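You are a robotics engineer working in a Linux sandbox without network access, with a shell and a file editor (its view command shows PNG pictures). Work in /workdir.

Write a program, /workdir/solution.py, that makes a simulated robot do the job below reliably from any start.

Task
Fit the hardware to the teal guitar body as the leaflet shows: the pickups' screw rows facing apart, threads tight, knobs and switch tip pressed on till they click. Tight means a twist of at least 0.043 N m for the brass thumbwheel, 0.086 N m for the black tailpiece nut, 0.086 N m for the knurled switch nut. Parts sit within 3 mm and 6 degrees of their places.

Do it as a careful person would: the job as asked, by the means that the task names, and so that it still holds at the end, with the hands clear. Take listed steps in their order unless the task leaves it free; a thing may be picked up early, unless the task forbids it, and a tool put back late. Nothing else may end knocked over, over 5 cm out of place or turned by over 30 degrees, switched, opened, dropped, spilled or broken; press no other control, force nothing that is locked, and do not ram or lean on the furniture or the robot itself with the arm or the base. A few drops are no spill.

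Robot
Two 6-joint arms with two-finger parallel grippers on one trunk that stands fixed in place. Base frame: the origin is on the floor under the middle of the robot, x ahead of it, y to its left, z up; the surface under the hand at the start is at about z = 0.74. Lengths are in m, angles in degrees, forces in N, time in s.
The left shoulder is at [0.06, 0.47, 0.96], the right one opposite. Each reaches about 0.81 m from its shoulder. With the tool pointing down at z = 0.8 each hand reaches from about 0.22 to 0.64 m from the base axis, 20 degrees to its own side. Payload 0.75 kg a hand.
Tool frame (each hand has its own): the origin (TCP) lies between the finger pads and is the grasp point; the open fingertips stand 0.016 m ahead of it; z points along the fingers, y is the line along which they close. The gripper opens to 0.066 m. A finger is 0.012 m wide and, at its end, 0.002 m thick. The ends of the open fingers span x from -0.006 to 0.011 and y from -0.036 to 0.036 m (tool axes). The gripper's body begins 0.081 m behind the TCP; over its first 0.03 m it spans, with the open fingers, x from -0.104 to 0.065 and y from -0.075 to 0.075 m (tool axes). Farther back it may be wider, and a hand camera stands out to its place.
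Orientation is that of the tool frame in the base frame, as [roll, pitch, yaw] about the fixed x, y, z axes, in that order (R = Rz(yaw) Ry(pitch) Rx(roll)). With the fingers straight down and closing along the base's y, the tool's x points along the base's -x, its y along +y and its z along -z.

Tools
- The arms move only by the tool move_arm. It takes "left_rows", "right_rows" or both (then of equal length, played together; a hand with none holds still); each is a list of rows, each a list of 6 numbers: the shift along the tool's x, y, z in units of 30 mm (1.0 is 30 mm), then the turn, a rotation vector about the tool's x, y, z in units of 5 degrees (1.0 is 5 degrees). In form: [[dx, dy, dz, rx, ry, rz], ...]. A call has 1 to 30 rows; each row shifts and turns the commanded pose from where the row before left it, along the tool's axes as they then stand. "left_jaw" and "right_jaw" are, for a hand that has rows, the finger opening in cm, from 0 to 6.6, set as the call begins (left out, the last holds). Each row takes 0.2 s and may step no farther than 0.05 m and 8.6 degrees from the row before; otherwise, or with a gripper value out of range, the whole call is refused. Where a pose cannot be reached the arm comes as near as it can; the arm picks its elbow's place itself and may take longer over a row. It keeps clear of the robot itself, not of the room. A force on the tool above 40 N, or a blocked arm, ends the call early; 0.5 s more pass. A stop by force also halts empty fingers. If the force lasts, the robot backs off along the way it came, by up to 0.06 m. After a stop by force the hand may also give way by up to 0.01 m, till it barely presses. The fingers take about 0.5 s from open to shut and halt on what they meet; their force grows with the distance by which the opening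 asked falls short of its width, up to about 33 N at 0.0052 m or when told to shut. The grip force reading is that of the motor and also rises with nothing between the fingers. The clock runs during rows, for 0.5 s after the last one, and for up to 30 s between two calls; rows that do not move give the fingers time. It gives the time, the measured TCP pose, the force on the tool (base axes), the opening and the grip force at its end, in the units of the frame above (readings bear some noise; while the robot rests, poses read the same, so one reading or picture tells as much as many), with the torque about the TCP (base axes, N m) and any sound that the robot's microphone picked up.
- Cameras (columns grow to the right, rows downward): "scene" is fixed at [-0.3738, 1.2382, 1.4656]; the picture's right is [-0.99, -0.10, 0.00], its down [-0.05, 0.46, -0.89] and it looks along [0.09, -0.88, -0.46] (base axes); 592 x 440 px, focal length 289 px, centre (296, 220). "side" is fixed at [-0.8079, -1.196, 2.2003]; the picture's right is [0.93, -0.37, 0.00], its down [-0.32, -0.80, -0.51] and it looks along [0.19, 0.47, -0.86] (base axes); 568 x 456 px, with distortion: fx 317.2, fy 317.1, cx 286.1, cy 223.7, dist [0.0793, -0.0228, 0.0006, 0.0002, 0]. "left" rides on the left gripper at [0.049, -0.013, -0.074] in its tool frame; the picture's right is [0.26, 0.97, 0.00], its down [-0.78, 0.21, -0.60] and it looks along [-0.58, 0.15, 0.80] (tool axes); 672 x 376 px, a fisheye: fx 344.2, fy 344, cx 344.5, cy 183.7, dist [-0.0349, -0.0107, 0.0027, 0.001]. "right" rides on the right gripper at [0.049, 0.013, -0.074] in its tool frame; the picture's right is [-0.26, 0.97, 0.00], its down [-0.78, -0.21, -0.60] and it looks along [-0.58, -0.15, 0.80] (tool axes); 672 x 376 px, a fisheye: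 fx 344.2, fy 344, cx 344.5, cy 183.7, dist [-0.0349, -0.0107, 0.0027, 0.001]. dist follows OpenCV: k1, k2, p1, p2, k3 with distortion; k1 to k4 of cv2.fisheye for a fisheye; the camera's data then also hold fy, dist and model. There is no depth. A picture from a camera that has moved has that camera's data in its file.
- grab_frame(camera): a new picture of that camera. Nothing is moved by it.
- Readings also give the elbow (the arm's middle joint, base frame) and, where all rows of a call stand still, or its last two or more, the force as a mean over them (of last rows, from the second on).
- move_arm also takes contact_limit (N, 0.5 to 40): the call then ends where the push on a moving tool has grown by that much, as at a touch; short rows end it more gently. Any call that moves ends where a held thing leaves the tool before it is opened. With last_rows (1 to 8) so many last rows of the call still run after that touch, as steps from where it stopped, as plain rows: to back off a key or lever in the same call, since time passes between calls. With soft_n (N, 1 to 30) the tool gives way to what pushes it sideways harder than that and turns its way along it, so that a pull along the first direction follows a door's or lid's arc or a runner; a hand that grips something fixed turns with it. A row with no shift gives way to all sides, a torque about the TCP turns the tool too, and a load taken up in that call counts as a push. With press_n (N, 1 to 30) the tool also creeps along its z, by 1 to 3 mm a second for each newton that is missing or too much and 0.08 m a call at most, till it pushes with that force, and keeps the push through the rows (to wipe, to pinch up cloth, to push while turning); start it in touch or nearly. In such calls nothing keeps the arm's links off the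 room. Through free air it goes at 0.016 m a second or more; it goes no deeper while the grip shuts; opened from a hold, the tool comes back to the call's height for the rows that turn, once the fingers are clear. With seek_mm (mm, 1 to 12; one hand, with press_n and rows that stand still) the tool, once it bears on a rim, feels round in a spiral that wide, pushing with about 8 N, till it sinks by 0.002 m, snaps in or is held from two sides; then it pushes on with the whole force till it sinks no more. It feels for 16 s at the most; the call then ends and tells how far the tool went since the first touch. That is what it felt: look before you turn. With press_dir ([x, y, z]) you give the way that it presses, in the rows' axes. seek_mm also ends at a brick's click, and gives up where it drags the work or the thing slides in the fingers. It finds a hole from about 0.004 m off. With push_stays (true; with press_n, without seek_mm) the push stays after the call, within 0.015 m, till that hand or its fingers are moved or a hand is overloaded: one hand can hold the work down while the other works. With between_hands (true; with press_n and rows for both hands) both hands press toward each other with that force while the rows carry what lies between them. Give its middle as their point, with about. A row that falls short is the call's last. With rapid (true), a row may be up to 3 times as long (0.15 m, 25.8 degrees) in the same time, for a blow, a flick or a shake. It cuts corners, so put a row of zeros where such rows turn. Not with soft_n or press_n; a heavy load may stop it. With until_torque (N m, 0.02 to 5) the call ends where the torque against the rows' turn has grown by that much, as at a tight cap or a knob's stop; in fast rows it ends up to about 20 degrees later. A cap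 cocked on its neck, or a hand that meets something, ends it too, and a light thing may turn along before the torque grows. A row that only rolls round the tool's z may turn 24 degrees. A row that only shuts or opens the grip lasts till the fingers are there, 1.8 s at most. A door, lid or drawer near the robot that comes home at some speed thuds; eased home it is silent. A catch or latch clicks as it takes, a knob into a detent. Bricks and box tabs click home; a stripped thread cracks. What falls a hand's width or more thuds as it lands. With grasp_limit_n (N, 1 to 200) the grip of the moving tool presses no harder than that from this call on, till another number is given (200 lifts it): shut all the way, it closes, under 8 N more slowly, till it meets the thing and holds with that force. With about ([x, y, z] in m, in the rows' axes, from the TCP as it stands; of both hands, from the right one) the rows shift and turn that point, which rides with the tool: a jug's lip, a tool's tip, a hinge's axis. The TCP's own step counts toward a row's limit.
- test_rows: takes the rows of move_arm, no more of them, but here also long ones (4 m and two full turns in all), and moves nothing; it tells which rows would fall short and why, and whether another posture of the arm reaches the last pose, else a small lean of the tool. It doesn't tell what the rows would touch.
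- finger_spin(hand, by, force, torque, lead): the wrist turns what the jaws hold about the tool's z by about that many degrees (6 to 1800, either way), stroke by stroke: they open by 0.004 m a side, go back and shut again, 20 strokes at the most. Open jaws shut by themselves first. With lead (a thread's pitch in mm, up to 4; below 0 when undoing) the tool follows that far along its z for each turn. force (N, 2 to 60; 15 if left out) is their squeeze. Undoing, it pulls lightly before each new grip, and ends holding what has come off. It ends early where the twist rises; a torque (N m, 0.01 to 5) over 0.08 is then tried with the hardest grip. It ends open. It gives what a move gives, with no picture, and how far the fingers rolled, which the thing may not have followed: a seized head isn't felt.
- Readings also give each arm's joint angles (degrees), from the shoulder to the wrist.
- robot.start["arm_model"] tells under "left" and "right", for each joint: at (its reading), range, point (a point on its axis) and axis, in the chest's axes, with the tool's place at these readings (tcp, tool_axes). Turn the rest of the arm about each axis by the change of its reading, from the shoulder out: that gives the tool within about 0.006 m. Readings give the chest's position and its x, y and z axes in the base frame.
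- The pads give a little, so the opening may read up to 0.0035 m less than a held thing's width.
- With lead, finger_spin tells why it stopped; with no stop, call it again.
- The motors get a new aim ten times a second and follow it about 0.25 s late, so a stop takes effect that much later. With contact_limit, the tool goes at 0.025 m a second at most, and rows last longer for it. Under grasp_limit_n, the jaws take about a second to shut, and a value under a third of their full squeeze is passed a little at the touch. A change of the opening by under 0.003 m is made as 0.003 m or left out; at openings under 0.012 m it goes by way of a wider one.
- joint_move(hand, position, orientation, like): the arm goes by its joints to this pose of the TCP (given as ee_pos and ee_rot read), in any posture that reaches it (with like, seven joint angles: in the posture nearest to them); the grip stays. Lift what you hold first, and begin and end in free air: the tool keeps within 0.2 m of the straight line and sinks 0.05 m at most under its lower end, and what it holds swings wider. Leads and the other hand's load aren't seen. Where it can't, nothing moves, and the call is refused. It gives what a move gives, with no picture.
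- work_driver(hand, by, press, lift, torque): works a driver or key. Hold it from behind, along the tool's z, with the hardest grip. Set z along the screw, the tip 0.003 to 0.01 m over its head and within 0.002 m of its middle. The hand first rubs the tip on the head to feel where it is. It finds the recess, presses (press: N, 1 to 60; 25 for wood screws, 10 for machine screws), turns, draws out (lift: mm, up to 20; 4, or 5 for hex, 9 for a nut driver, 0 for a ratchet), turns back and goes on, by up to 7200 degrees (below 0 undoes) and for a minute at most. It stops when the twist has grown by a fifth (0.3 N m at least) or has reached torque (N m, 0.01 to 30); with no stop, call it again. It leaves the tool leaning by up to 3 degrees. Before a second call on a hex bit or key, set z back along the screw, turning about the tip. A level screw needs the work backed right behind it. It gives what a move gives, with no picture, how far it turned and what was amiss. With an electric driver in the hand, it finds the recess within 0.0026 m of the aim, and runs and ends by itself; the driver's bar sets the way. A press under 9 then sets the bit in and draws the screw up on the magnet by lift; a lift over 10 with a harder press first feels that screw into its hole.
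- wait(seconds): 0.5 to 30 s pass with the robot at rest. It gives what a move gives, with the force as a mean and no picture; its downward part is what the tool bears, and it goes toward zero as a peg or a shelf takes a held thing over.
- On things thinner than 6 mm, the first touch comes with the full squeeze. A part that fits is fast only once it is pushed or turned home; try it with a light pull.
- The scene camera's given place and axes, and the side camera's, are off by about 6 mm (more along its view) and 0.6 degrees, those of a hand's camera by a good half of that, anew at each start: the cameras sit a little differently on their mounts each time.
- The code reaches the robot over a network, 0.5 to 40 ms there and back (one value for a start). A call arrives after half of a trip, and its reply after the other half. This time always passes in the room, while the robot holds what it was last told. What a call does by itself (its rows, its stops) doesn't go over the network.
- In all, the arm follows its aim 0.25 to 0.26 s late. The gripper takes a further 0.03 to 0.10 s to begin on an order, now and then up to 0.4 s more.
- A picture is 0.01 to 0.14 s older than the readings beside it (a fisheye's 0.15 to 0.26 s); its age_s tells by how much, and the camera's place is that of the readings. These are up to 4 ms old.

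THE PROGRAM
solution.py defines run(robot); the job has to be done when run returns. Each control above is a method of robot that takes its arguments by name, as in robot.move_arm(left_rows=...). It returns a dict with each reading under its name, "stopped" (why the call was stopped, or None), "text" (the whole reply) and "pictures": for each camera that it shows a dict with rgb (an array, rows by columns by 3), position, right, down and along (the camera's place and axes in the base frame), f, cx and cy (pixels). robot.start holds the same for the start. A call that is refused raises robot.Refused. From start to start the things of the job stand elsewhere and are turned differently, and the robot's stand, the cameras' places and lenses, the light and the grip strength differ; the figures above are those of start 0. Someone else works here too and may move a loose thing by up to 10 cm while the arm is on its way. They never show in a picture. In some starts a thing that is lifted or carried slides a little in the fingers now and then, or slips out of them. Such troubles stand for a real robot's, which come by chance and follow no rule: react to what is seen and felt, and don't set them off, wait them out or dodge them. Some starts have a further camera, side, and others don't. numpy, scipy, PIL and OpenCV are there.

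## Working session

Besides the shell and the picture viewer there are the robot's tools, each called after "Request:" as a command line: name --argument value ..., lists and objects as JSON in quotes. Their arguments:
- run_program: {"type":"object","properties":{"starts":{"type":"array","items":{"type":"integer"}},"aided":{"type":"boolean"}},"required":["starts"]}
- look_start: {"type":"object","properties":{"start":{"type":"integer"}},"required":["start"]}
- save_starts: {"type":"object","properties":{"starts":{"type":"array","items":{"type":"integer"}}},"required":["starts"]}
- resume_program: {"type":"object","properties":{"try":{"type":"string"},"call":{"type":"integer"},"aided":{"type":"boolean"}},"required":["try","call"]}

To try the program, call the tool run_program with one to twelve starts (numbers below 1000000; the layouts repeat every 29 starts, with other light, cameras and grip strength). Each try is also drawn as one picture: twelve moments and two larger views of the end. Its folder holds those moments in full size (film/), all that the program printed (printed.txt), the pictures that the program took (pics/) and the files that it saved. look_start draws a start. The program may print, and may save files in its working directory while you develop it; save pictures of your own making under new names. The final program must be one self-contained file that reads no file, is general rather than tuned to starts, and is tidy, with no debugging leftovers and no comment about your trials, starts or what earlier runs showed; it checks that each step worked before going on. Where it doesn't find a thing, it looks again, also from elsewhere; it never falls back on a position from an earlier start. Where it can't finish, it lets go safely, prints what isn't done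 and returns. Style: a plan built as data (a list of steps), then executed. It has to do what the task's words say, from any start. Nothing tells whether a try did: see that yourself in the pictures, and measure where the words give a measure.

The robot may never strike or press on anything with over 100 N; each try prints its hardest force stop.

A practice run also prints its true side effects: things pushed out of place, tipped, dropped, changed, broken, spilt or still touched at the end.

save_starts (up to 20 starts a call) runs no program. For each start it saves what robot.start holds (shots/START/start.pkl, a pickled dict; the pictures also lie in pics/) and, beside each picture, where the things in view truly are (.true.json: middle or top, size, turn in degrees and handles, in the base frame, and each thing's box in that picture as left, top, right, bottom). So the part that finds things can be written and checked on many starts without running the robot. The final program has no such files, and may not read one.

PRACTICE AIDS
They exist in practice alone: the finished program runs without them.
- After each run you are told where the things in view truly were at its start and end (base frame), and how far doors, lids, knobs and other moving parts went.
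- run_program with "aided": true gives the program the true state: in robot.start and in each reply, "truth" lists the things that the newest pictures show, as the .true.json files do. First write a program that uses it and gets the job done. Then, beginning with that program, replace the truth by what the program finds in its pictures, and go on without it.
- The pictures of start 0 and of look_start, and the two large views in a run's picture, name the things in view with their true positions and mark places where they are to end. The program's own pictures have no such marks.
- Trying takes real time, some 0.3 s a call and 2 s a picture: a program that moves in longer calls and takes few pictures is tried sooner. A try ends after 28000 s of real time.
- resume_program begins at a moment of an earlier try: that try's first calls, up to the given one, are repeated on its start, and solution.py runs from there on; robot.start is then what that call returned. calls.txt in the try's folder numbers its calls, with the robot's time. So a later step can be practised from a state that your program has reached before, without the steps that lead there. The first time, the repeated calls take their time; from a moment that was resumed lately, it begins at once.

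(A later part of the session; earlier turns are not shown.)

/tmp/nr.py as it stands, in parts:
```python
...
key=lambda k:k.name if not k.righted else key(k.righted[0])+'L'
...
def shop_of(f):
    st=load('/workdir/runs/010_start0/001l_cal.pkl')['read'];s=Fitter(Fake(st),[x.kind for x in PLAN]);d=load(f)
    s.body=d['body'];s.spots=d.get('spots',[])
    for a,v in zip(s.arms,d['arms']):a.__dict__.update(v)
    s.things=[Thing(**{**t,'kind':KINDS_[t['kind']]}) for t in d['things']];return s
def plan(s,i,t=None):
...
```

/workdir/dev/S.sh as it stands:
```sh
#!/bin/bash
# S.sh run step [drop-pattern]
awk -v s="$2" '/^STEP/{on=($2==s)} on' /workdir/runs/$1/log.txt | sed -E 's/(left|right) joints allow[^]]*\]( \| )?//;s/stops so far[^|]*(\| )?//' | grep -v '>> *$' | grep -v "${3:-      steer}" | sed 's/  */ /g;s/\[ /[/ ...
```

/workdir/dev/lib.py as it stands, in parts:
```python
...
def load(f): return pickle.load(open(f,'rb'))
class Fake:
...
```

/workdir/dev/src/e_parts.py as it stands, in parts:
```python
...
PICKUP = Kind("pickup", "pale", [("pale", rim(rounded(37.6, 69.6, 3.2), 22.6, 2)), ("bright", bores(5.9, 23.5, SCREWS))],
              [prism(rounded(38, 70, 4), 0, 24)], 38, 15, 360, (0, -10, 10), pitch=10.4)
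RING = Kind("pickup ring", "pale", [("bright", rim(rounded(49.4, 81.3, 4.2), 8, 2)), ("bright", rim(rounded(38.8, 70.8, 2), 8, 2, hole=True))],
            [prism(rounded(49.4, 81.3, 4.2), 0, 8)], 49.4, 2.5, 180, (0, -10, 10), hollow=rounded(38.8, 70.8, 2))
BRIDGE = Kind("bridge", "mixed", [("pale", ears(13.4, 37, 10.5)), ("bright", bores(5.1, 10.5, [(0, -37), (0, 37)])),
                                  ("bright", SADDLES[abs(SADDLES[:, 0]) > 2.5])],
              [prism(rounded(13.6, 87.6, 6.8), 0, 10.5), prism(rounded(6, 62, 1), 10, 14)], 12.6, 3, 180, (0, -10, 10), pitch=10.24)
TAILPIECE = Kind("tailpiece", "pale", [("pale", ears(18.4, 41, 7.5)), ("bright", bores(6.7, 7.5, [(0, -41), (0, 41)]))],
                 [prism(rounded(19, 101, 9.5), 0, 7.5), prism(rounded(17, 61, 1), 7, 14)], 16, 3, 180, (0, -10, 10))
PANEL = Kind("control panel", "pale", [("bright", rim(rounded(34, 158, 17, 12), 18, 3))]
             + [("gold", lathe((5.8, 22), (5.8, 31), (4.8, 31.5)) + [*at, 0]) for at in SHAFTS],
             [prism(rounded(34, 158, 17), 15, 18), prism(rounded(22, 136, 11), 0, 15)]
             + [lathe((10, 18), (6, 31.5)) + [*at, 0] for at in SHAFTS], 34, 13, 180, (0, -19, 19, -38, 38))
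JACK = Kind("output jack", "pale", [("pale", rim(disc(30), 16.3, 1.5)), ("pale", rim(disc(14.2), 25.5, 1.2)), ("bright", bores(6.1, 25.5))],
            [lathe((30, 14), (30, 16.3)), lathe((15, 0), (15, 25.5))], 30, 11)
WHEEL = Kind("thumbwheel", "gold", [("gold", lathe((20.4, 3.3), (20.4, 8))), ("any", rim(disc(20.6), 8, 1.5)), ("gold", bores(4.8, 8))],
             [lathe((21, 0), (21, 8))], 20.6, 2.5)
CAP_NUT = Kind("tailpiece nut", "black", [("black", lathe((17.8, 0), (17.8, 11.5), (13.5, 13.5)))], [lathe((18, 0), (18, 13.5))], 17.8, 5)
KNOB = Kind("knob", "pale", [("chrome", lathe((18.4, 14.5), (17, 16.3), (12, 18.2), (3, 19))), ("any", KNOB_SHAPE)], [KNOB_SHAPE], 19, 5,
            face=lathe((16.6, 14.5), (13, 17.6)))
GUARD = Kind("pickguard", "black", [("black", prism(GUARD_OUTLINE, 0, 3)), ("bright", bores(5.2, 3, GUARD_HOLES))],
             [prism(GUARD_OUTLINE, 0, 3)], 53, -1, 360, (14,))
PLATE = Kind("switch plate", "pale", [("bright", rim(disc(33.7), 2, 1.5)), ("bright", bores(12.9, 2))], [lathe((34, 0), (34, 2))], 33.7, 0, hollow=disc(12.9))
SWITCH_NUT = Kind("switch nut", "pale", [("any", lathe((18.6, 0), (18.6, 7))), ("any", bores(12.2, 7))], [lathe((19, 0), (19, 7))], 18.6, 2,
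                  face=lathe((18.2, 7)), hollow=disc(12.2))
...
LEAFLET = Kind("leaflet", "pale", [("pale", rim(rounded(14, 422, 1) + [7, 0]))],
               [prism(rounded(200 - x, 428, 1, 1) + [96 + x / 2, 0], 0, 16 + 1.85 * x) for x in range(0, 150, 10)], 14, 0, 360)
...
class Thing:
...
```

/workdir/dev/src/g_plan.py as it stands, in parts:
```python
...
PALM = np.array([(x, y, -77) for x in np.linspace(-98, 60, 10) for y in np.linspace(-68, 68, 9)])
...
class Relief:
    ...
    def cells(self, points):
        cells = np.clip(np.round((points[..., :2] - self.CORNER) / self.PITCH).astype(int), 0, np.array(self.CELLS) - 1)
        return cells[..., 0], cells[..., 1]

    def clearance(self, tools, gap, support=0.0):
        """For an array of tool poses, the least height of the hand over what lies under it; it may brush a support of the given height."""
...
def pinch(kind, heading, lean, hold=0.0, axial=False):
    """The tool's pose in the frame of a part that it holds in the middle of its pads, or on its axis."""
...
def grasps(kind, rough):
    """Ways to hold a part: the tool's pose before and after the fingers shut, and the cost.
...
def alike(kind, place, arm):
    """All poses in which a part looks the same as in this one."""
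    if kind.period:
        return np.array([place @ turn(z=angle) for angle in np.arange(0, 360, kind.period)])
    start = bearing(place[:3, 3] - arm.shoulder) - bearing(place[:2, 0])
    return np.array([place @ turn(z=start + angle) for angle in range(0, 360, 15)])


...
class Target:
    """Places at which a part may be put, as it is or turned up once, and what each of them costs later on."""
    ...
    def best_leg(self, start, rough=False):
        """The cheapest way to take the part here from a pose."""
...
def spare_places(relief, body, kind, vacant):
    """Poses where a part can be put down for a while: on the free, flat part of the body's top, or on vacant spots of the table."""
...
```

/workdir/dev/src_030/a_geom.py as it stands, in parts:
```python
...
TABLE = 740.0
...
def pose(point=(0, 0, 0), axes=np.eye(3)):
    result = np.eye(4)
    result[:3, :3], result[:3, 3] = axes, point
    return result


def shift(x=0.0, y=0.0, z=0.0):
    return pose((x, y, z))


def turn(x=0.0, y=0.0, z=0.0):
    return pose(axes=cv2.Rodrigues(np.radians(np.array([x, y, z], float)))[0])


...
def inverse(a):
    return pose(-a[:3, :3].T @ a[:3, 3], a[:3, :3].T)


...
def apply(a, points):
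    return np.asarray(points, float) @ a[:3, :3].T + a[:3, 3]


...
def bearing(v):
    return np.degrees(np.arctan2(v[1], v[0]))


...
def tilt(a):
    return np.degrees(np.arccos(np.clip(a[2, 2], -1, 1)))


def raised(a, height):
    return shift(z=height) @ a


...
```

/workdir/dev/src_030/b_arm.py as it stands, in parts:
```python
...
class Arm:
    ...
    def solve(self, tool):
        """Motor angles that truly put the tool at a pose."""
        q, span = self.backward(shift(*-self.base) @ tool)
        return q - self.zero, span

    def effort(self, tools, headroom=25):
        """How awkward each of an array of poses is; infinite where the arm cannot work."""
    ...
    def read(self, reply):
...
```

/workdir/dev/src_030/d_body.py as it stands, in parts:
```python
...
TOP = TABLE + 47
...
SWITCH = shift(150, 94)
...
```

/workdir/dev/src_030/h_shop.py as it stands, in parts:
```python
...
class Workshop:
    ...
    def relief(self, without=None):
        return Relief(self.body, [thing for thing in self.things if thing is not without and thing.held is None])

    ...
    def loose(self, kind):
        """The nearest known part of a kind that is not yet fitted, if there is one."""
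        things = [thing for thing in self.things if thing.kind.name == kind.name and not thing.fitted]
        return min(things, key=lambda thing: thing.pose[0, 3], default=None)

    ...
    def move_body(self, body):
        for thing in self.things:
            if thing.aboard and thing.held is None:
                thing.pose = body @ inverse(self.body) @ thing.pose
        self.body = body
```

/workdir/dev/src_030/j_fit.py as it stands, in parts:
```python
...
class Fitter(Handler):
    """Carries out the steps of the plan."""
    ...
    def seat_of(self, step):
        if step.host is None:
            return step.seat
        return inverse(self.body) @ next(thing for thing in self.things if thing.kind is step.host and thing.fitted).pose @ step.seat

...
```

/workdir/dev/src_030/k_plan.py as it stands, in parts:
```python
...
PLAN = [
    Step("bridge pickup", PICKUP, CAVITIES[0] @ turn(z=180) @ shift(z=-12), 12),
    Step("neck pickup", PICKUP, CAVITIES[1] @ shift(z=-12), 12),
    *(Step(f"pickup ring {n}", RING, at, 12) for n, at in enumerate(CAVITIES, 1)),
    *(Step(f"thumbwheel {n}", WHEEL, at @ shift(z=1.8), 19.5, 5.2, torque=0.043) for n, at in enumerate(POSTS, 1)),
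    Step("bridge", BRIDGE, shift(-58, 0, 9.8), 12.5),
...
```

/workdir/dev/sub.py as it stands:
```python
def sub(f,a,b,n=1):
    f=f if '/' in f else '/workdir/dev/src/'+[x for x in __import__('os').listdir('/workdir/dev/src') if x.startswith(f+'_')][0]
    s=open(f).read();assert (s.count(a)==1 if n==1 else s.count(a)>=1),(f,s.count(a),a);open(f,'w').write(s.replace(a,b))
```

```bash
cd /workdir; cat dev/p4.py | head -60; ls dev
```

```text
from lib import *
import time
st=load('/workdir/runs/010_start0/001l_cal.pkl')['read'];A=[Arm(Fake(st),h) for h in('left','right')]
B=shift(447,27,TOP)@turn(z=-90)
def seat_of(step): return (PLAN[11].seat if step.host is PANEL else PLAN[18].seat if step.host else np.eye(4))@step.seat
def trial(i,kind,p,aboard=False,V=()):
    step=PLAN[i];T=[Thing(x.kind,B@seat_of(x),True) for x in PLAN[:i]];R=Relief(B,T);t=Thing(kind,p,aboard);w='';t0=time.time()
    try:
        for n in range(7):
            leg=route(A,R,B,t,raised(B@seat_of(step),step.floor),step.care,list(V));G=leg.start@leg.approach;e=leg.ends[leg.end];E=e@leg.grasp
            w+='%s%s%.0f>%.0f(%.0f) '%(leg.arm.name[0].upper(),'*'*(not np.allclose(leg.grasp,leg.approach)),180-tilt(G),(180-tilt(E))*np.sign(-E[2,0]),leg.cost);t.pose=e;t.aboard=e[2,3]>770
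            if leg.last and t.kind.righted:t.pose=e@t.kind.righted[1];t.kind=t.kind.righted[0]
            elif leg.last:break
    except Trouble:w+='FAIL'
    return w+' %.0fs'%(time.time()-t0)
if __name__=='__main__':
    print(trial(7,TAILPIECE,shift(837,385,740)@turn(z=71)))
    for yaw in (0,30,60):print(yaw,trial(7,TAILPIECE,shift(810,385,740)@turn(z=yaw)))
    for x in (790,800,810,820):print(x,trial(8,CAP_NUT,shift(x,-420,740)))
L.sh
S.sh
V.pkl
V2.pkl
arm1.py
b1.py
cal1.py
cal2.py
cam.py
d1.py
d2.py
d3.py
d4.py
d5.py
e1.py
e2.py
explore_base.py
fing.py
gba.py
gba2.py
geo.py
go.sh
groups.pk
hooks.py
idj.py
idj2.py
idj3.py
kin.py
kin0.py
lay.py
leafposes.txt
leafrect.py
lib.py
m.json
mk.sh
mont.py
p1.py
p2.py
p3.py
p4.py
par.sh
plan_leaf.py
q1.py
q2.py
src
src_020
src_023
src_024
src_025
src_027
src_029
src_030
st.py
sub.py
t1.py
t10.py
t2.py
t3.py
t4.py
t5.py
t6.py
t7.py
t8.py
t9.py
u1.py
u2.py
u3.py
u4.py
u5.py
u6.py
v.py
w.py
w1.py
w2.py
w3.py
w4.py
w5.py
w6.py
w7.py
w8.py
x1.py
x2.py
x3.py
x4.py
x5.py
x6.py
x7.py
y1.py
y2.py
y3.py
```

```bash
cd /workdir; cat > dev/mc.py <<'EOF'
exec(open('/tmp/nr.py').read().split("if __name__")[0])
import os,time
rng=np.random.default_rng(int(sys.argv[1]));t0=time.time();N=F=0
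runs=sorted(glob.glob('runs/029_start*'))
while time.time()-t0<float(sys.argv[2]):
    r=runs[rng.integers(len(runs))];i=int(rng.integers(20));f='%s/state_%s.pk'%(r,i-1 if i else 'stock')
    if not os.path.exists(f):continue
    s=shop_of(f);t=s.loose(PLAN[i].kind)
    if t is None or t.aboard or (PLAN[i].host and not any(x.kind is PLAN[i].host and x.fitted for x in s.things)):continue
    if i==17:s.move_body(s.body@shift(-95)@turn(z=-6)@shift(95))
    R=s.relief(t);a=rng.uniform(0,6.283);d=rng.uniform(40,100);old=t.pose[:2,3].copy()
    t.pose=shift(d*np.cos(a),d*np.sin(a))@t.pose@turn(z=rng.uniform(-40,40))
    if t.kind is PLATE:t.pose=shift(*t.pose[:2,3],TABLE)
    P=apply(t.pose,np.vstack([t.kind.corners*[k,k,0] for k in (1.3,1,.7,.3)]))
    if R.heights[R.cells(P)].max()>TABLE+1 or P[:,0].min()<190:continue
    w=plan(s,i,t);N+=1
    if 'FAIL' in w:F+=1;print(r[5:],i,old.round(),w,'body',s.body[:2,3].round(),flush=True)
print(N,F)
EOF
cp /tmp/nr.py dev/nr.py; (python3 dev/mc.py 1 150 > /tmp/m1.txt 2>&1 &  python3 dev/mc.py 2 150 > /tmp/m2.txt 2>&1; wait); cat /tmp/m1.txt /tmp/m2.txt
```

```text
029_start128 9 [ 748. -466.] tailpiece nut (842,-492) 24: FAIL 1s body [502. -20.]
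029_start135 9 [ 705. -308.] tailpiece nut (792,-287) -36: FAIL 1s body [490. -19.]
029_start128 5 [ 753. -379.] thumbwheel (810,-372) 22: FAIL 1s body [501. -17.]
029_start134 19 [ 686. -318.] switch tipL (772,-295) -96: FAIL 3s body [444.  33.]
029_start135 18 [ 760. -377.] switch nut (797,-422) -37: FAIL 1s body [492. -20.]
029_start142 7 [792. 399.] tailpiece (838,448) 110: FAIL 1s body [460. 124.]
029_start123 9 [ 762. -363.] tailpiece nut (798,-419) 8: FAIL 1s body [504.  80.]
195 7
029_start135 18 [ 760. -377.] switch nut (802,-388) -23: FAIL 1s body [492. -20.]
029_start128 15 [ 679. -283.] knob (772,-251) 9: FAIL 1s body [501. -21.]
029_start123 9 [ 762. -363.] tailpiece nut (804,-397) -3: FAIL 1s body [504.  80.]
029_start123 9 [ 762. -363.] tailpiece nut (815,-338) 18: FAIL 1s body [504.  80.]
029_start123 9 [ 762. -363.] tailpiece nut (813,-432) 13: FAIL 1s body [504.  80.]
029_start142 8 [656. -64.] tailpiece nut (614,-40) 26: FAIL 1s body [461. 120.]
029_start128 9 [ 748. -466.] tailpiece nut (797,-532) -21: FAIL 1s body [502. -20.]
029_start135 18 [ 760. -377.] switch nut (847,-416) 3: FAIL 1s body [492. -20.]
Traceback (most recent call last):
  File "/workdir/dev/mc.py", line 16, in <module>
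    w=plan(s,i,t);N+=1
  File "<string>", line 13, in plan
  File "/workdir/solution.py", line 1189, in route
    """What is known about the bench, and the ways to look at it."""
            ^^^^^^^^^^^^^^^^^^^^^^^^^^^^^^^^^^^^^^^^^^^^^^^^^^^^^^^^
  File "/workdir/solution.py", line 1130, in __init__
    for index in np.argsort(-np.minimum(room, 25) + 0.02 * places[:, 0, 3], kind="stable"):
                          ^^^^^^^^^^^^^^^^^^^^^^^^^^^^^^^^^^^^^^^^^^^^^^^^^^^^^^^^^
ValueError: need at least one array to concatenate
```

```bash
cd /workdir; cat > /tmp/a.py <<'EOF'
exec(open('/tmp/nr.py').read().split("if __name__")[0])
for n in ('stock',6,7):
    s=shop_of(f'runs/029_start142/state_{n}.pk');print(n,s.body[:2,3],[(key(t.kind),*t.pose[:2,3].round().astype(int).tolist()) for t in s.things if not t.fitted and 'tail' in t.kind.name])
import json
ls=sorted(glob.glob('shots/*/pics/*scene.true.json'))
print(len(ls),ls[:3])
EOF
python3 /tmp/a.py; ls runs/029_start142 | grep -v pkl | grep -v fit | head -30; ls shots | tr '\n' ' '
```

```text
stock [459.48 124.98] [('tailpiece', 792, 399), ('tailpiece nut', 671, -343), ('tailpiece nut', 657, -64)]
6 [459.66 124.13] [('tailpiece', 792, 399), ('tailpiece nut', 672, -343), ('tailpiece nut', 657, -63)]
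7 [460.66 120.3 ] [('tailpiece nut', 656, -64), ('tailpiece nut', 672, -343)]
32 ['shots/0/pics/000_scene.true.json', 'shots/1/pics/000_scene.true.json', 'shots/10/pics/000_scene.true.json']
calls.txt
film
film.png
log.txt
pics
printed.txt
solution.py
state_0.pk
state_1.pk
state_10.pk
state_11.pk
state_2.pk
state_3.pk
state_4.pk
state_5.pk
state_6.pk
state_7.pk
state_8.pk
state_9.pk
state_stock.pk
trace.txt
0 1 10 11 12 13 14 15 16 17 18 19 2 20 21 22 23 24 25 26 27 28 29 3 30 31 4 5 6 7 8 9 
```

```bash
cd /workdir; python3 - <<'EOF'
import json,glob
for n in (26,):
    T={}
    for f in glob.glob(f'shots/{n}/pics/*.true.json'):
        d=json.load(open(f));d=d if isinstance(d,list) else d.get('things',d)
        for t in d:T[t['name'],tuple(t['centre'])]=t
    for k,t in sorted(T.items()):print(k,t['yaw'])
EOF
head -40 runs/029_start142/log.txt | cut -c1-150 | tail -22
```

```text
('black pickguard', (0.552, -0.176, 0.748)) -93.0
('black tailpiece nut', (0.646, -0.057, 0.747)) -94.0
('black tailpiece nut', (0.663, -0.336, 0.747)) 49.0
('brass thumbwheel', (0.255, 0.083, 0.744)) -54.0
('brass thumbwheel', (0.472, -0.287, 0.744)) -49.0
('chrome dome knob', (0.407, -0.252, 0.75)) -6.0
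('chrome tailpiece', (0.777, 0.405, 0.747)) 71.0
('covered pickup', (0.278, 0.431, 0.752)) 180.0
('covered pickup', (0.291, 0.522, 0.752)) 35.0
('cream control panel', (0.375, -0.158, 0.756)) 171.0
('cream pickup ring', (0.43, 0.444, 0.744)) 1.0
('cream pickup ring', (0.548, 0.423, 0.744)) 74.0
('output jack', (0.288, -0.257, 0.753)) 16.0
('round switch plate', (0.541, -0.314, 0.741)) -62.0
('six-saddle bridge', (0.622, 0.409, 0.747)) -179.0
('teal guitar body', (0.447, 0.127, 0.776)) -90.0
  spot pickguard 0.67 0.40 0.26 0.25 0.20 0.16
  spot tailpiece 0.79 0.13 0.07 0.06 0.05 0.05
  spot pickup ring 0.82 0.81 0.06 0.06 0.04 0.04
  spot bridge 0.81 0.19 0.16 0.15 0.14 0.14
  spot pickup 0.59 0.59 0.11 0.07 0.03 0.02
  spot switch plate 0.91 0.15 0.05 0.05 0.03
  spot output jack 0.57 0.11 0.07 0.06 0.04 0.04
  spot thumbwheel 0.88 0.65 0.19
  spot switch nut 0.88 0.28 0.15 0.13 0.10
  spot tailpiece nut 0.82 0.63 0.17 0.10 0.09 0.09
  spot switch tip 0.78L 0.28 0.19 0.15L 0.14L 0.08L
  spot knob 0.82 0.80 0.63 0.55 0.22 0.16
== saved stock call 74
STEP 0 bridge pickup t118
  leg left last cost 0.3 lean 0 t118 #74 gap 66.0 ff 0 F [-25.   5.  -1.] 
    inspect p36 pickup [ 0.2  2.3  3.3  0.4 -0.2 -0.1] 136/192
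      steer [-0.69 -1.05 -1.31]
      steer [ 2.1  -0.66 -0.56]
      steer [-2.87  0.38 -1.66]
      steer [ 0.62 -0.2   0.33]
    at [ 0.2  -0.61 -0.34 -1.36 -0.08 -0.16] t159 #81 gap 54.1 ff 0 F [-5.  0. -4.] 
    shut [-0.2  -2.72 -1.19 -1.26 -0.27 -0.06] t161 #82 gap 37.3 ff 27 F [-4.  1.  1.] 
```

```bash
cd /workdir; PYTHONPATH=dev python3 - <<'EOF'
from sub import sub
sub('g','''    if direct.cost < (16 if kind.righted else 5):
        return direct
    stops = spare_places(relief, body, kind, vacant)
''','''    stops = spare_places(relief, body, kind, vacant)
    if direct.cost < (np.inf if not stops else 16 if kind.righted else 5):
        return direct
''')
EOF
cat > /tmp/a.py <<'EOF'
exec(open('/tmp/nr.py').read().split("if __name__")[0])
s=shop_of('runs/029_start142/state_7.pk');t=s.loose(CAP_NUT);R=s.relief(t);arm=s.arms[1];print(arm.zero,arm.base)
for reach in (596,599,602):
  REACH=reach
  for rough in (False,True):
    A,H,C=grasps(CAP_NUT,rough);T=alike(CAP_NUT,t.pose,arm)[:,None]@A;e=arm.effort(T);ok=np.isfinite(e);c=R.clearance(T[ok],26);i=c.argmax();x=T[ok][i]
    print(reach,rough,ok.sum(),c.max(),180-tilt(x),bearing(x[:2,2]),x[2,1])
REACH=596
best=[]
for lean in range(30,52):
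  for h in range(0,360,5):
    x=t.pose@turn(z=h)@pinch(CAP_NUT,90,lean)
    if np.isfinite(arm.effort(x)):best.append((R.clearance(x,26).round(1),lean,h))
print(sorted(best)[::-1][:5])
EOF
python3 /tmp/a.py
```

```text
[ 0.49  0.34 -0.38 -3.68 -1.46 -0.04] [ 0.07  2.57 -1.15]Traceback (most recent call last):
  File "/tmp/a.py", line 6, in <module>
    A,H,C=grasps(CAP_NUT,rough);T=alike(CAP_NUT,t.pose,arm)[:,None]@A;e=arm.effort(T);ok=np.isfinite(e);c=R.clearance(T[ok],26);i=c.argmax();x=T[ok][i]
                                                                                                                                  ~~~~~~~~^^
ValueError: attempt to get argmax of an empty sequence
```

```bash
cd /workdir; cat > /tmp/a.py <<'EOF'
exec(open('/tmp/nr.py').read().split("if __name__")[0])
s=shop_of('runs/029_start142/state_7.pk');t=s.loose(CAP_NUT);R=s.relief(t);arm=s.arms[1];print(arm.zero,arm.base,apply(inverse(s.body),t.pose[:3,3]))
for REACH in (596,599,602):
  best=[]
  for lean in range(30,52):
   for h in range(0,360,5):
    for roll in (-18,-8,0,8,18):
     x=t.pose@turn(z=h)@pinch(CAP_NUT,90,lean)@shift(z=16)@turn(x=roll)@shift(z=-16)
     if np.isfinite(arm.effort(x)):
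        P=apply(x,PALM);c=(P[:,2]-R.bulk[R.cells(P)]);best.append((R.clearance(x,26).round(1),lean,h,roll,c.min().round(1),(P[:,2]-R.heights[R.cells(P)]).min().round(1),PALM[c.argmin()].round(),apply(inverse(s.body),P[c.argmin()]).round()))
  for b in sorted(best,key=lambda b:-b[0])[:4]:print(REACH,*b)
EOF
python3 /tmp/a.py; grep -A3 '^STEP [89] ' runs/024_start55/log.txt | cut -c1-120;  grep -A3 '^STEP [89] ' runs/025_start84/log.txt | cut -c1-120
```

```text
[ 0.49  0.34 -0.38 -3.68 -1.46 -0.04] [ 0.07  2.57 -1.15] [181.93 197.13 -47.  ]
596 2.9 51 325 0 2.9 2.9 [ 60.  51. -77.] [238.  97. -24.]
596 0.7 47 310 -8 0.7 2.3 [ 42.  51. -77.] [215. 101.   1.]
596 0.6 40 285 -18 0.6 0.6 [ 60.  34. -77.] [206.  97.   1.]
596 -0.3 49 335 8 -0.3 2.9 [ 25.  68. -77.] [214.  94.  -0.]
599 2.9 51 325 0 2.9 2.9 [ 60.  51. -77.] [238.  97. -24.]
599 0.7 47 310 -8 0.7 2.3 [ 42.  51. -77.] [215. 101.   1.]
599 0.6 40 285 -18 0.6 0.6 [ 60.  34. -77.] [206.  97.   1.]
599 -0.3 49 335 8 -0.3 2.9 [ 25.  68. -77.] [214.  94.  -0.]
602 2.9 51 325 0 2.9 2.9 [ 60.  51. -77.] [238.  97. -24.]
602 0.7 47 310 -8 0.7 2.3 [ 42.  51. -77.] [215. 101.   1.]
602 0.6 40 285 -18 0.6 0.6 [ 60.  34. -77.] [206.  97.   1.]
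602 -0.3 49 335 8 -0.3 2.9 [ 25.  68. -77.] [214.  94.  -0.]
STEP 8 tailpiece nut 1 t0
  leg right relay cost 12.7 lean 42 t519 #427 gap 65.5 ff 0 F [ 9.  2. -2.] 
    inspect p91 tailpiece nut [ 0.8  0.  -1.1 -0.   0.  -0. ] 48/49
      steer [ 3.83 -0.01  4.64]
--
STEP 9 tailpiece nut 2 t1338
  leg left last cost 0.0 lean 0 t1338 #878 gap 65.5 ff 0 F [15. -7. -2.] 
    body [-2.55  0.35 -0.35 -0.   -0.    0.07] 11 11
    inspect p269 tailpiece nut [0. 0. 0. 0. 0. 0.] 0/49
STEP 8 tailpiece nut 1 t392
  leg right relay cost 12.7 lean 42 t347 #200 gap 66.1 ff 0 F [ 9.  3. -2.] 
    inspect p95 tailpiece nut [-0.4 -0.6 -1.2 -0.   0.   0. ] 50/50
      steer [ 4.13 -1.62  5.24]
--
STEP 9 tailpiece nut 2 t935
    strokes 156 -156 lean 0 rise 4.5 leeway 1.5
      steer [ 0.39 -0.57  0.53]
      steer [-0.81  0.44  0.62]
```

```bash
cd /workdir; PYTHONPATH=dev python3 - <<'EOF'
from sub import sub
sub('g','''    leans = (0, 7, 14, 21, 28, 35, 42, 48) if rough or kind.righted else (0, 6, 12, 18, 23, 28, 34, 41)
    skews = np.array([-4, -3, -1.5, 0, 1.5, 3, 4]) * (10.5 if kind.width > 30 else 12) if kind.period else (0,)
    askew = itertools.product(skews, (-18, -8, 0, 8, 18)) if rough else [(0, 0)]
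''','''    leans = (0, 7, 14, 21, 28, 35, 42, 48) if rough or kind.righted else (0, 6, 12, 18, 23, 28, 34, 41)
    skews, lifts = np.array([-4, -3, -1.5, 0, 1.5, 3, 4]) * (10.5 if kind.width > 30 else 12), (0,)
    if rough and not kind.period:
        leans, skews, lifts = leans + (39, 45, 50), (-5, 0, 5), (0, np.clip(kind.height - kind.grip - 5, 0, 4))
    askew = itertools.product(skews, (-18, -8, 0, 8, 18), lifts) if rough else [(0, 0, 0)]
''')
sub('g','for heading, lean, hold, (skew, roll) in','for heading, lean, hold, (skew, roll, lift) in')
sub('g','square = raised(pinch(kind, heading, lean, hold), rise)','square = raised(pinch(kind, heading, lean, hold), rise + lift)')
sub('g','''        ways.append((met, square, ((hold - kind.holds[0]) / 20) ** 2 + abs(skew) / 8 + abs(roll) / 2 + (kind.grip == 0) * (lean / 15) ** 2))
''','''        cost = ((hold - kind.holds[0]) / 20) ** 2 + abs(skew) / 8 + abs(roll) / 2 + lift + (kind.grip == 0) * (lean / 15) ** 2
        ways.append((met, square, cost))
''')
EOF
cat > dev/al.py <<'EOF'
exec(open('/tmp/nr.py').read().split("if __name__")[0])
import json
NAMES={'black pickguard':GUARD,'black tailpiece nut':CAP_NUT,'brass thumbwheel':WHEEL,'chrome dome knob':KNOB,'chrome tailpiece':TAILPIECE,'covered pickup':PICKUP,'cream control panel':PANEL,'cream pickup ring':RING,'output jack':JACK,'round switch plate':PLATE,'six-saddle bridge':BRIDGE}
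st=load('/workdir/runs/010_start0/001l_cal.pkl')['read']
for n in map(int,sys.argv[1].split(',')):
    T={}
    for f in glob.glob(f'shots/{n}/pics/*.true.json'):
        d=json.load(open(f));d=d if isinstance(d,list) else d.get('things',d)
        for t in d:T[t['name'],tuple(t['centre'])]=t
    if n==0:print({k[0] for k in T})
    for dx in (12,-8):
        s=Fitter(Fake(st),[x.kind for x in PLAN]);b=[t for t in T.values() if 'body' in t['name']][0];s.body=shift(b['centre'][0]*1000+dx,b['centre'][1]*1000,TOP)@turn(z=b['yaw'])
        for t in T.values():
            k=NAMES.get(t['name']) or (SWITCH_NUT if 'switch nut' in t['name'] else None)
            if k:s.things.append(Thing(k,shift(t['centre'][0]*1000+dx,t['centre'][1]*1000,TABLE+8*(k is GUARD))@turn(z=t['yaw']+90*(k is PANEL))))
        s.spots=[t.pose[:3,3].copy() for t in s.things if t.kind.height>4];s.things.append(Thing(LEAFLET,s.body@shift(0,210,TABLE-TOP)@turn(z=90)))
        for i,step in enumerate(PLAN[:19]):
            t=s.loose(step.kind)
            if i==17:s.move_body(s.body@shift(-95)@turn(z=-np.clip((np.hypot(*((s.body@SWITCH)[:2,3]-[60,-470]))-598)*1.07,0,60)/273*57.3)@shift(95))
            if t is None:continue
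            w=plan(s,i,t);t.pose=s.body@s.seat_of(step);t.fitted=t.aboard=True
            if 'FAIL' in w or '*' in w or w.count('>')>2:print(n,dx,i,w,flush=True)
EOF
python3 /tmp/nr.py | grep -v '^[0-9]'; (python3 dev/al.py 0,2,4,6,8,10,12,14,16,18,20,22,24,26,28 > /tmp/m1.txt 2>&1 &  python3 dev/al.py 1,3,5,7,9,11,13,15,17,19,21,23,25,27 > /tmp/m2.txt 2>&1; wait); cat /tmp/m1.txt /tmp/m2.txt
```

```text
switch tipL (686,-318) -131: R48>-42(12) R12>12(2)  2s
tailpiece nut (656,-64) -0: R45>45(17) L0>0(0)  1s
control panel (385,-162) 81: R41>-41(17) L12>-12(3)  3s
knob (248,14) 0: L0>0(0)  0s
{'chrome dome knob', 'round switch plate', 'chrome tailpiece', 'covered pickup', 'teal guitar body', 'output jack', 'black tailpiece nut', 'cream control panel', 'six-saddle bridge', 'black pickguard', 'brass thumbwheel', 'cream pickup ring'}
8 12 7 tailpiece (751,348) -24: L*36>-35(21) L0>0(0)  1s
8 -8 7 tailpiece (731,348) -24: L*35>-35(16) L0>0(0)  1s
14 12 1 pickup (767,324) -25: L*45>42(30) R12>12(2)  4s
14 -8 1 pickup (747,324) -25: L*43>42(23) R6>-6(1)  3s
18 12 6 bridge (727,265) -91: L*28>-28(15) L0>0(0)  2s
18 -8 6 bridge (707,265) -91: L*28>-28(15) L0>0(0)  1s
20 12 3 pickup ring (727,344) 177: L*29>28(20) R6>6(2)  2s
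20 -8 3 pickup ring (707,344) 177: L*28>28(14) R6>6(1)  2s
24 12 9 tailpiece nut (728,-207) 162: R*50>50(18) L0>0(0)  1s
26 12 8 tailpiece nut (658,-57) -94: FAIL 1s
26 12 11 control panel (387,-158) -99: L*42>42(17) L0>0(0)  4s
26 -8 8 tailpiece nut (638,-57) -94: FAIL 1s
28 12 7 tailpiece (698,387) 8: L*21>-21(11) L0>0(0)  2s
28 -8 7 tailpiece (678,387) 8: L*21>-21(9) L0>0(0)  1s
3 12 3 pickup ring (713,335) -156: L*28>-28(13) R6>6(2)  2s
7 12 7 tailpiece (734,437) 15: L*28>28(14) L0>0(0)  2s
Traceback (most recent call last):
  File "/workdir/dev/al.py", line 21, in <module>
    w=plan(s,i,t);t.pose=s.body@s.seat_of(step);t.fitted=t.aboard=True
  File "<string>", line 13, in plan
  File "/workdir/solution.py", line 1192, in route
    self.robot, self.parts = robot, parts
        ^^^^^^^^^^^^^^^^^^^^^^^^^^^^^^^^^
  File "/workdir/solution.py", line 1133, in __init__
    break
    
ValueError: need at least one array to concatenate
```

```bash
cd /workdir; PYTHONPATH=dev python3 - <<'EOF'
from sub import sub
sub('g','''    if direct.cost < (np.inf if not stops else 16 if kind.righted else 5):
        return direct
    relay = Target(arms, relief, kind, stops, np.array([target.best_leg(stop).cost for stop in stops]) + (8 if thing.aboard else 3))
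''','''    if direct.cost < (16 if kind.righted else 5):
        return direct
    stops = spare_places(relief, body, kind, vacant) + [thing.pose]
    relay = Target(arms, relief, kind, stops, np.array([target.best_leg(stop).cost for stop in stops]) + (8 if thing.aboard else 3))
''')
sub('g','''    stops = spare_places(relief, body, kind, vacant)
    if direct''','''    if direct''')
EOF
sed -i 's/shift(0,210,TABLE-TOP)/shift(0,240,TABLE-TOP)/' dev/al.py; (python3 dev/al.py 26,24,9,11,13 > /tmp/m1.txt 2>&1 &  python3 dev/al.py 15,17,19,21,23,25,27 > /tmp/m2.txt 2>&1; wait); cat /tmp/m1.txt /tmp/m2.txt
```

```text
26 12 8 tailpiece nut (658,-57) -94: R*50>48(29) L0>0(0)  1s
26 12 11 control panel (387,-158) -99: L*42>42(17) L0>0(0)  3s
9 12 9 tailpiece nut (669,-126) 18: R*39>39(15) L0>0(0)  1s
11 12 5 thumbwheel (696,-261) 102: R*35>35(11) L0>0(0)  1s
11 12 7 tailpiece (751,382) 2: L*36>-35(20) L0>0(0)  1s
11 12 16 pickguard (635,-227) -90: FAIL 1s
11 -8 7 tailpiece (731,382) 2: L*35>-35(16) L0>0(0)  1s
11 -8 16 pickguard (615,-227) -90: FAIL 1s
15 12 7 tailpiece (699,313) -11: L*28>28(14) L0>0(0)  2s
15 -8 7 tailpiece (679,313) -11: L*21>-21(12) L0>0(0)  1s
17 12 1 pickup (689,384) 177: L*21>-21(15) R18>-18(3)  2s
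17 12 7 tailpiece (659,235) -180: L*28>-28(11) L0>0(0)  1s
17 -8 1 pickup (669,384) 177: L*8>0(11) R12>12(3)  2s
17 -8 7 tailpiece (639,235) -180: L*21>-21(8) L0>0(0)  1s
19 12 6 bridge (713,363) 168: L*28>-28(18) L18>-18(4)  2s
19 -8 6 bridge (693,363) 168: L*21>-21(15) L12>-12(2)  1s
21 12 7 tailpiece (667,347) 6: L*14>-14(8) L0>0(0)  1s
27 12 6 bridge (636,261) -24: L*8>0(12) L18>-18(4)  1s
27 12 7 tailpiece (713,203) 174: L*36>-35(22) L6>6(1)  1s
27 -8 7 tailpiece (693,203) 174: L*35>35(17) L6>6(0)  1s
```

```bash
cd /workdir; cat > /tmp/a.py <<'EOF'
exec(open('/tmp/nr.py').read().split("if __name__")[0])
import os
for r in sorted(glob.glob('runs/02[4579]_start*')):
    f=r+'/state_stock.pk'
    if not os.path.exists(f):continue
    try:s=shop_of(f)
    except Exception as e:print(r,'load',e);continue
    out=[]
    for i,step in enumerate(PLAN):
        t=s.loose(step.kind)
        if i==17:s.move_body(s.body@shift(-95)@turn(z=-np.clip((np.hypot(*((s.body@SWITCH)[:2,3]-[60,-470]))-598)*1.07,0,60)/273*57.3)@shift(95))
        if t is None:continue
        if t.kind is PLATE:t.pose=shift(*t.pose[:2,3],TABLE+1)
        if i in(9,16,19) or int(sys.argv[1]):
          w=plan(s,i,t)
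          if 'FAIL' in w or i==16:out.append('%d %s'%(i,w))
        t.kind=step.kind;t.pose=s.body@s.seat_of(step);t.fitted=t.aboard=True
    print(r[5:],int(r.split('start')[1])%29,*out,flush=True)
EOF
python3 /tmp/a.py 0
```

```text
runs/024_start29 load 'tuple' object is not a mapping
runs/024_start32 load 'tuple' object is not a mapping
runs/024_start34 load 'tuple' object is not a mapping
runs/024_start36 load 'tuple' object is not a mapping
runs/024_start43 load 'tuple' object is not a mapping
runs/024_start47 load 'tuple' object is not a mapping
runs/024_start48 load 'tuple' object is not a mapping
runs/024_start55 load 'tuple' object is not a mapping
025_start58 0 16 pickguard (576,-278) -179: R0>0(0)  0s
025_start60 2 16 pickguard (580,-325) -179: R0>0(0)  0s
025_start61 3 16 pickguard (596,-286) 177: R22>-18(6)  1s
025_start62 4 16 pickguard (556,-279) 179: R0>0(0)  0s
025_start64 6 16 pickguard (571,-280) 180: R0>0(0)  0s
025_start65 7 16 pickguard (627,-225) -179: R18>-18(5)  0s
025_start69 11 16 pickguard (623,-242) 179: R12>12(3)  0s
025_start77 19 16 pickguard (618,-337) 177: R0>0(0)  0s
025_start84 26 16 pickguard (562,-184) 176: FAIL 1s
027_start105 18 16 pickguard (579,-272) -179: R0>0(0)  0s
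027_start106 19 16 pickguard (618,-337) 177: R0>0(0)  0s
027_start107 20 16 pickguard (573,-276) 175: R0>0(0)  0s
027_start113 26 16 pickguard (562,-183) 176: FAIL 1s
027_start87 0 16 pickguard (576,-276) -179: R0>0(0)  0s
027_start88 1 16 pickguard (576,-231) -179: R0>0(0)  0s
027_start90 3 16 pickguard (596,-286) 177: FAIL 1s
027_start94 7 16 pickguard (627,-226) -179: R18>-18(5)  0s
029_start117 1 16 pickguard (575,-231) -180: R0>0(0)  0s
029_start123 7 16 pickguard (627,-225) -179: R18>-18(5)  0s
029_start128 12 16 pickguard (622,-336) 179: R0>0(1)  0s
029_start129 13 16 pickguard (557,-398) 179: R0>0(0)  0s
029_start130 14 16 pickguard (575,-275) -180: R0>0(0)  0s
029_start134 18 16 pickguard (579,-272) -178: R0>0(0)  0s
029_start135 19 16 pickguard (618,-336) 177: R0>0(0)  0s
029_start138 22 16 pickguard (582,-276) -179: R0>0(0)  0s
029_start142 26 16 pickguard (563,-185) 176: FAIL 1s
```

```bash
cd /workdir; cat > /tmp/a.py <<'EOF'
exec(open('/tmp/nr.py').read().split("if __name__")[0])
for r in ('029_start142','027_start90','025_start61'):
    s=shop_of('runs/%s/state_stock.pk'%r)
    for i,step in enumerate(PLAN[:16]):
        t=s.loose(step.kind);t.kind=step.kind;t.pose=s.body@s.seat_of(step);t.fitted=t.aboard=True
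    t=s.loose(GUARD);R=s.relief(t);goal=s.body@PLAN[16].seat;A,H,C=grasps(GUARD,False);print(r,'body',s.body[:2,3],'guard',t.pose[:3,3],'goal',goal[:3,3],len(spare_places(R,s.body,GUARD,[])))
    for arm in s.arms:
      for a in A:
        x,y=t.pose@a,goal@a;e=arm.effort(np.array([x,y]))
        if np.isfinite(e).any():print(arm.name[0],'lean %3.0f'%((180-tilt(x))*np.sign(x[1,2])),'span',arm.solve(x)[1].round(),arm.solve(y)[1].round(),e,'clear',R.clearance(x,61).round(1),R.clearance(y,58).round(1),arm.solve(x)[0].round()[3:],arm.solve(y)[0].round()[3:])
EOF
python3 /tmp/a.py 0 | grep -v '^l'; dev/S.sh 024_start55 16 | head -30
```

```text
029_start142 body [459.48 124.98] guard [ 563.4 -184.6  748. ] goal [378.69  31.8  793.7 ] 0
r lean  44 span 476.0 470.0 [4.99 4.4 ] clear -6.8 5.7 [73. 40. 49.] [63. 32. 91.]
r lean  38 span 477.0 485.0 [3.68 3.17] clear -1.3 5.7 [61. 35. 61.] [ 44.  36. 109.]
r lean  32 span 481.0 499.0 [2.77 2.31] clear -1.3 5.7 [48. 33. 75.] [ 32.  41. 122.]
r lean  28 span 485.0 512.0 [2.15 1.72] clear -1.3 5.7 [36. 32. 87.] [ 24.  46. 129.]
r lean  24 span 491.0 526.0 [1.67 1.24] clear -1.3 5.7 [25. 34. 99.] [ 18.  52. 135.]
r lean  19 span 499.0 543.0 [1.24 0.82] clear -1.3 5.7 [ 12.  37. 112.] [ 12.  60. 141.]
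r lean  16 span 509.0 561.0 [0.99 0.58] clear -1.4 5.7 [  2.  42. 122.] [  7.  69. 144.]
r lean  14 span 521.0 580.0 [0.89 1.26] clear -1.4 5.7 [ -5.  48. 129.] [  4.  79. 147.]
r lean -15 span 534.0 598.0 [0.97  inf] clear -1.1 5.7 [-11.  55. 135.] [  1.  92. 148.]
r lean -17 span 547.0 617.0 [1.21  inf] clear -1.2 5.7 [-16.  62. 138.] [ -3. 105. 148.]
r lean -22 span 561.0 634.0 [1.62  inf] clear -1.2 5.7 [-20.  70. 141.] [ -6. 110. 148.]
r lean -25 span 574.0 649.0 [2.29  inf] clear -1.2 5.7 [-22.  77. 141.] [ -8. 114. 148.]
r lean -30 span 586.0 663.0 [3.81  inf] clear -1.2 5.7 [-25.  84. 141.] [-11. 117. 148.]
r lean -25 span 578.0 654.0 [2.1 inf] clear -7.1 5.7 [-22.  78. -39.] [ -8. 113. -31.]
r lean -22 span 566.0 640.0 [1.2 inf] clear -1.2 5.7 [-19.  71. -39.] [ -6. 110. -31.]
r lean -17 span 552.0 622.0 [0.8 inf] clear -1.2 5.7 [-16.  63. -41.] [ -3. 105. -31.]
r lean -15 span 538.0 604.0 [0.59  inf] clear -1.1 5.7 [-11.  56. -45.] [  1.  96. -32.]
r lean  14 span 525.0 585.0 [0.56 1.35] clear -1.4 5.7 [ -5.  49. -50.] [  4.  81. -33.]
r lean  16 span 513.0 567.0 [0.71 0.17] clear -1.4 5.7 [  2.  43. -57.] [  7.  71. -35.]
r lean  19 span 502.0 549.0 [1.05 0.4 ] clear -1.3 5.7 [ 12.  38. -67.] [ 12.  61. -39.]
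r lean  24 span 493.0 531.0 [1.58 0.85] clear -1.3 5.7 [ 24.  34. -79.] [ 17.  53. -44.]
r lean  28 span 487.0 517.0 [2.17 1.38] clear -1.3 5.7 [ 35.  33. -91.] [ 23.  47. -50.]
r lean  32 span 482.0 504.0 [2.89 2.04] clear -1.3 5.7 [  47.   33. -103.] [ 31.  41. -57.]
r lean  38 span 478.0 489.0 [3.91 3.  ] clear -1.3 5.7 [  61.   35. -117.] [ 43.  36. -69.]
r lean  44 span 475.0 473.0 [5.33 4.38] clear -1.2 5.7 [  73.   39. -130.] [ 61.  33. -87.]
027_start90 body [445.59  28.59] guard [ 595.63 -286.34  748.  ] goal [365.11 -64.85 793.7 ] 0
r lean  43 span 570.0 396.0 [4.77 4.31] clear -2.0 5.7 [43. 77. 86.] [73. 31. 67.]
r lean  36 span 575.0 409.0 [3.7  3.07] clear -0.7 5.7 [36. 78. 90.] [54. 30. 86.]
r lean  31 span 580.0 422.0 [3.13 2.21] clear -0.7 5.7 [30. 79. 94.] [ 39.  32. 102.]
r lean  26 span 585.0 434.0 [2.92 1.62] clear -0.7 5.7 [25. 82. 98.] [ 28.  35. 113.]
r lean  22 span 589.0 447.0 [2.99 1.16] clear -0.7 5.7 [ 21.  84. 101.] [ 19.  39. 122.]
r lean  18 span 596.0 463.0 [ inf 0.76] clear -0.7 5.7 [ 15.  88. 104.] [ 11.  45. 130.]
r lean  15 span 603.0 480.0 [ inf 0.53] clear -0.7 5.7 [ 10.  94. 106.] [  5.  52. 136.]
r lean  14 span 609.0 497.0 [ inf 0.46] clear -0.8 5.7 [  5. 101. 108.] [  0.  59. 141.]
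r lean -15 span 617.0 514.0 [ inf 0.58] clear -0.8 5.7 [ -1. 103. 109.] [ -4.  67. 144.]
r lean -19 span 624.0 532.0 [ inf 0.86] clear -0.8 5.7 [ -6. 105. 109.] [ -7.  75. 146.]
r lean -23 span 632.0 549.0 [ inf 1.32] clear -0.7 5.7 [-11. 107. 110.] [-10.  83. 147.]
r lean -27 span 638.0 563.0 [ inf 1.83] clear -0.7 5.7 [-16. 109. 110.] [-12.  90. 148.]
r lean -31 span 644.0 576.0 [ inf 2.88] clear -0.7 5.7 [-20. 110. 109.] [-14.  98. 148.]
r lean -37 span 651.0 592.0 [ inf 5.37] clear -0.7 5.7 [-25. 112. 109.] [-17. 107. 147.]
r lean -31 span 646.0 581.0 [ inf 2.73] clear -45.8 5.7 [-20. 110. -70.] [-14.  99. -32.]
r lean -27 span 640.0 567.0 [inf 1.4] clear -35.0 5.7 [-15. 109. -70.] [-12.  91. -32.]
r lean -23 span 634.0 554.0 [ inf 0.83] clear -24.5 5.7 [-11. 107. -70.] [-10.  84. -32.]
r lean -19 span 627.0 537.0 [ inf 0.39] clear -12.6 5.7 [ -6. 105. -70.] [ -7.  76. -34.]
r lean -15 span 619.0 519.0 [ inf 0.12] clear -1.4 5.7 [ -1. 103. -71.] [ -4.  68. -36.]
r lean  14 span 612.0 502.0 [ inf 0.04] clear -0.8 5.7 [  5. 101. -71.] [  0.  60. -39.]
r lean  15 span 605.0 485.0 [ inf 0.13] clear -0.7 5.7 [ 10.  97. -73.] [  5.  53. -43.]
r lean  18 span 598.0 468.0 [ inf 0.42] clear -0.7 5.7 [ 15.  89. -75.] [ 11.  46. -49.]
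r lean  22 span 591.0 452.0 [3.15 0.89] clear -0.7 5.7 [ 21.  85. -79.] [ 19.  40. -57.]
r lean  26 span 586.0 439.0 [3.04 1.42] clear -0.7 5.7 [ 26.  82. -82.] [ 27.  36. -65.]
r lean  31 span 582.0 427.0 [3.22 2.1 ] clear -0.7 5.7 [ 30.  80. -85.] [ 38.  32. -76.]
r lean  36 span 576.0 413.0 [3.77 3.09] clear -0.7 5.7 [ 36.  78. -89.] [ 53.  30. -92.]
r lean  43 span 571.0 399.0 [4.84 4.49] clear -0.7 5.7 [ 43.  77. -94.] [  71.   31. -111.]
025_start61 body [446.72  29.35] guard [ 596.02 -286.29  748.  ] goal [366.3  -64.15 793.7 ] 0
r lean  42 span 569.0 397.0 [4.61 4.31] clear -0.3 5.7 [43. 76. 86.] [72. 31. 68.]
r lean  35 span 574.0 410.0 [3.53 3.07] clear -0.3 5.7 [36. 77. 91.] [54. 30. 87.]
r lean  30 span 579.0 423.0 [2.94 2.21] clear -0.3 5.7 [30. 79. 95.] [ 39.  32. 102.]
r lean  26 span 583.0 435.0 [2.72 1.62] clear -0.3 5.7 [25. 81. 98.] [ 28.  35. 113.]
r lean  22 span 588.0 447.0 [2.77 1.16] clear -0.3 5.7 [ 20.  83. 101.] [ 19.  39. 122.]
r lean  17 span 595.0 463.0 [ inf 0.76] clear -0.3 5.7 [ 14.  87. 104.] [ 11.  45. 131.]
r lean  14 span 601.0 480.0 [ inf 0.53] clear -0.3 5.7 [  9.  93. 107.] [  5.  52. 137.]
r lean -13 span 608.0 497.0 [ inf 0.46] clear -0.4 5.7 [  4. 101. 109.] [  0.  59. 141.]
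r lean -15 span 616.0 514.0 [ inf 0.58] clear -0.4 5.7 [ -1. 103. 109.] [ -4.  67. 144.]
r lean -19 span 623.0 532.0 [ inf 0.86] clear -0.4 5.7 [ -7. 105. 110.] [ -7.  75. 146.]
r lean -23 span 631.0 549.0 [ inf 1.32] clear -0.4 5.7 [-12. 107. 110.] [-10.  83. 147.]
r lean -27 span 637.0 563.0 [ inf 1.84] clear -0.4 5.7 [-16. 108. 110.] [-12.  90. 148.]
r lean -32 span 643.0 576.0 [ inf 2.89] clear -0.3 5.7 [-21. 110. 110.] [-14.  97. 148.]
r lean -37 span 650.0 592.0 [ inf 5.37] clear -0.3 5.7 [-26. 112. 110.] [-18. 107. 147.]
r lean -32 span 645.0 581.0 [ inf 2.74] clear -27.7 5.7 [-20. 110. -70.] [-14.  99. -32.]
r lean -27 span 639.0 568.0 [inf 1.4] clear -35.4 5.7 [-16. 108. -69.] [-12.  91. -32.]
r lean -23 span 633.0 554.0 [ inf 0.83] clear -24.9 5.7 [-12. 107. -69.] [-10.  84. -32.]
r lean -19 span 626.0 537.0 [ inf 0.39] clear -12.8 5.7 [ -7. 105. -70.] [ -7.  76. -34.]
r lean -15 span 618.0 520.0 [ inf 0.12] clear -1.5 5.7 [ -1. 103. -70.] [ -4.  68. -36.]
r lean -13 span 611.0 502.0 [ inf 0.04] clear -0.4 5.7 [  4. 101. -71.] [  0.  60. -39.]
r lean  14 span 604.0 485.0 [ inf 0.13] clear -0.3 5.7 [  9.  95. -72.] [  5.  53. -43.]
r lean  17 span 597.0 468.0 [ inf 0.42] clear -0.3 5.7 [ 15.  88. -75.] [ 11.  46. -49.]
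r lean  22 span 590.0 452.0 [2.92 0.88] clear -0.3 5.7 [ 20.  84. -78.] [ 19.  40. -57.]
r lean  26 span 585.0 439.0 [2.82 1.42] clear -0.3 5.7 [ 25.  81. -81.] [ 27.  36. -65.]
r lean  30 span 580.0 427.0 [3.01 2.1 ] clear -0.3 5.7 [ 30.  79. -84.] [ 38.  32. -76.]
r lean  35 span 575.0 413.0 [3.59 3.09] clear -0.3 5.7 [ 36.  77. -89.] [ 53.  30. -91.]
r lean  42 span 570.0 399.0 [4.67 4.49] clear -0.3 5.7 [ 43.  76. -93.] [  71.   31. -110.]
STEP 16 pickguard t0
TROUBLE no arm can bring the pickguard to its place t2343 #1659 gap 66.1 ff 0 F [10. -7. -5.] 
 body [0. -0. 0. 0. 0. 0.] 0 0
 spot pickguard 0.60 0.15 0.10 0.06 0.05B 0.05
 leg right last cost 0.8 lean 14 t2350 #1663 gap 66.1 ff 0 F [-21. -12. -2.] 
 inspect p551 pickguard [0.4 0.8 -5.2 1.2 -0. 0.2] 166/217
 at [-0.84 -2.06 -1.64 0.68 -0.22 -0.23] t2368 #1674 gap 60.8 ff 0 F [10. 5. 8.] 
 shut [-0.68 -1.42 -1.17 0.76 -0.34 -0.32] t2370 #1675 gap 51.2 ff 33 F [8. 4. 8.] 
 body [1.8 0.28 -0.02 -0.07 0.1 -0.05] 159 166
 in hand p552 pickguard [-0.8 -0.1 -1. 0.2 0.7 -0.9] 228/250
 over [0.21 -0.04 10.26 -0.4 0.19 0.16] t2379 #1681 gap 51.2 ff 33 F [7. 8. -2.] 
 in [0.12 -0.31 4.63 -0.91 0.49 0.03] t2380 #1682 gap 51.2 ff 33 F [11. 15. -1.] 
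 down [-0.11 -0.83 1.32 -1.6 0.88 0.18] t2382 #1684 gap 51.2 ff 33 F [2. 4. 4.] 
 body [1.4 -0.67 -0.45 -0.08 0.14 0.02] 151 162
 released p553 pickguard [0.1 -0.6 0.3 0.4 -0.1 0.2] 187/211
 truth [([89.0, -81.0, 8.0], [7, 10], -87.0, 0)]
== saved 16 call 1689
```

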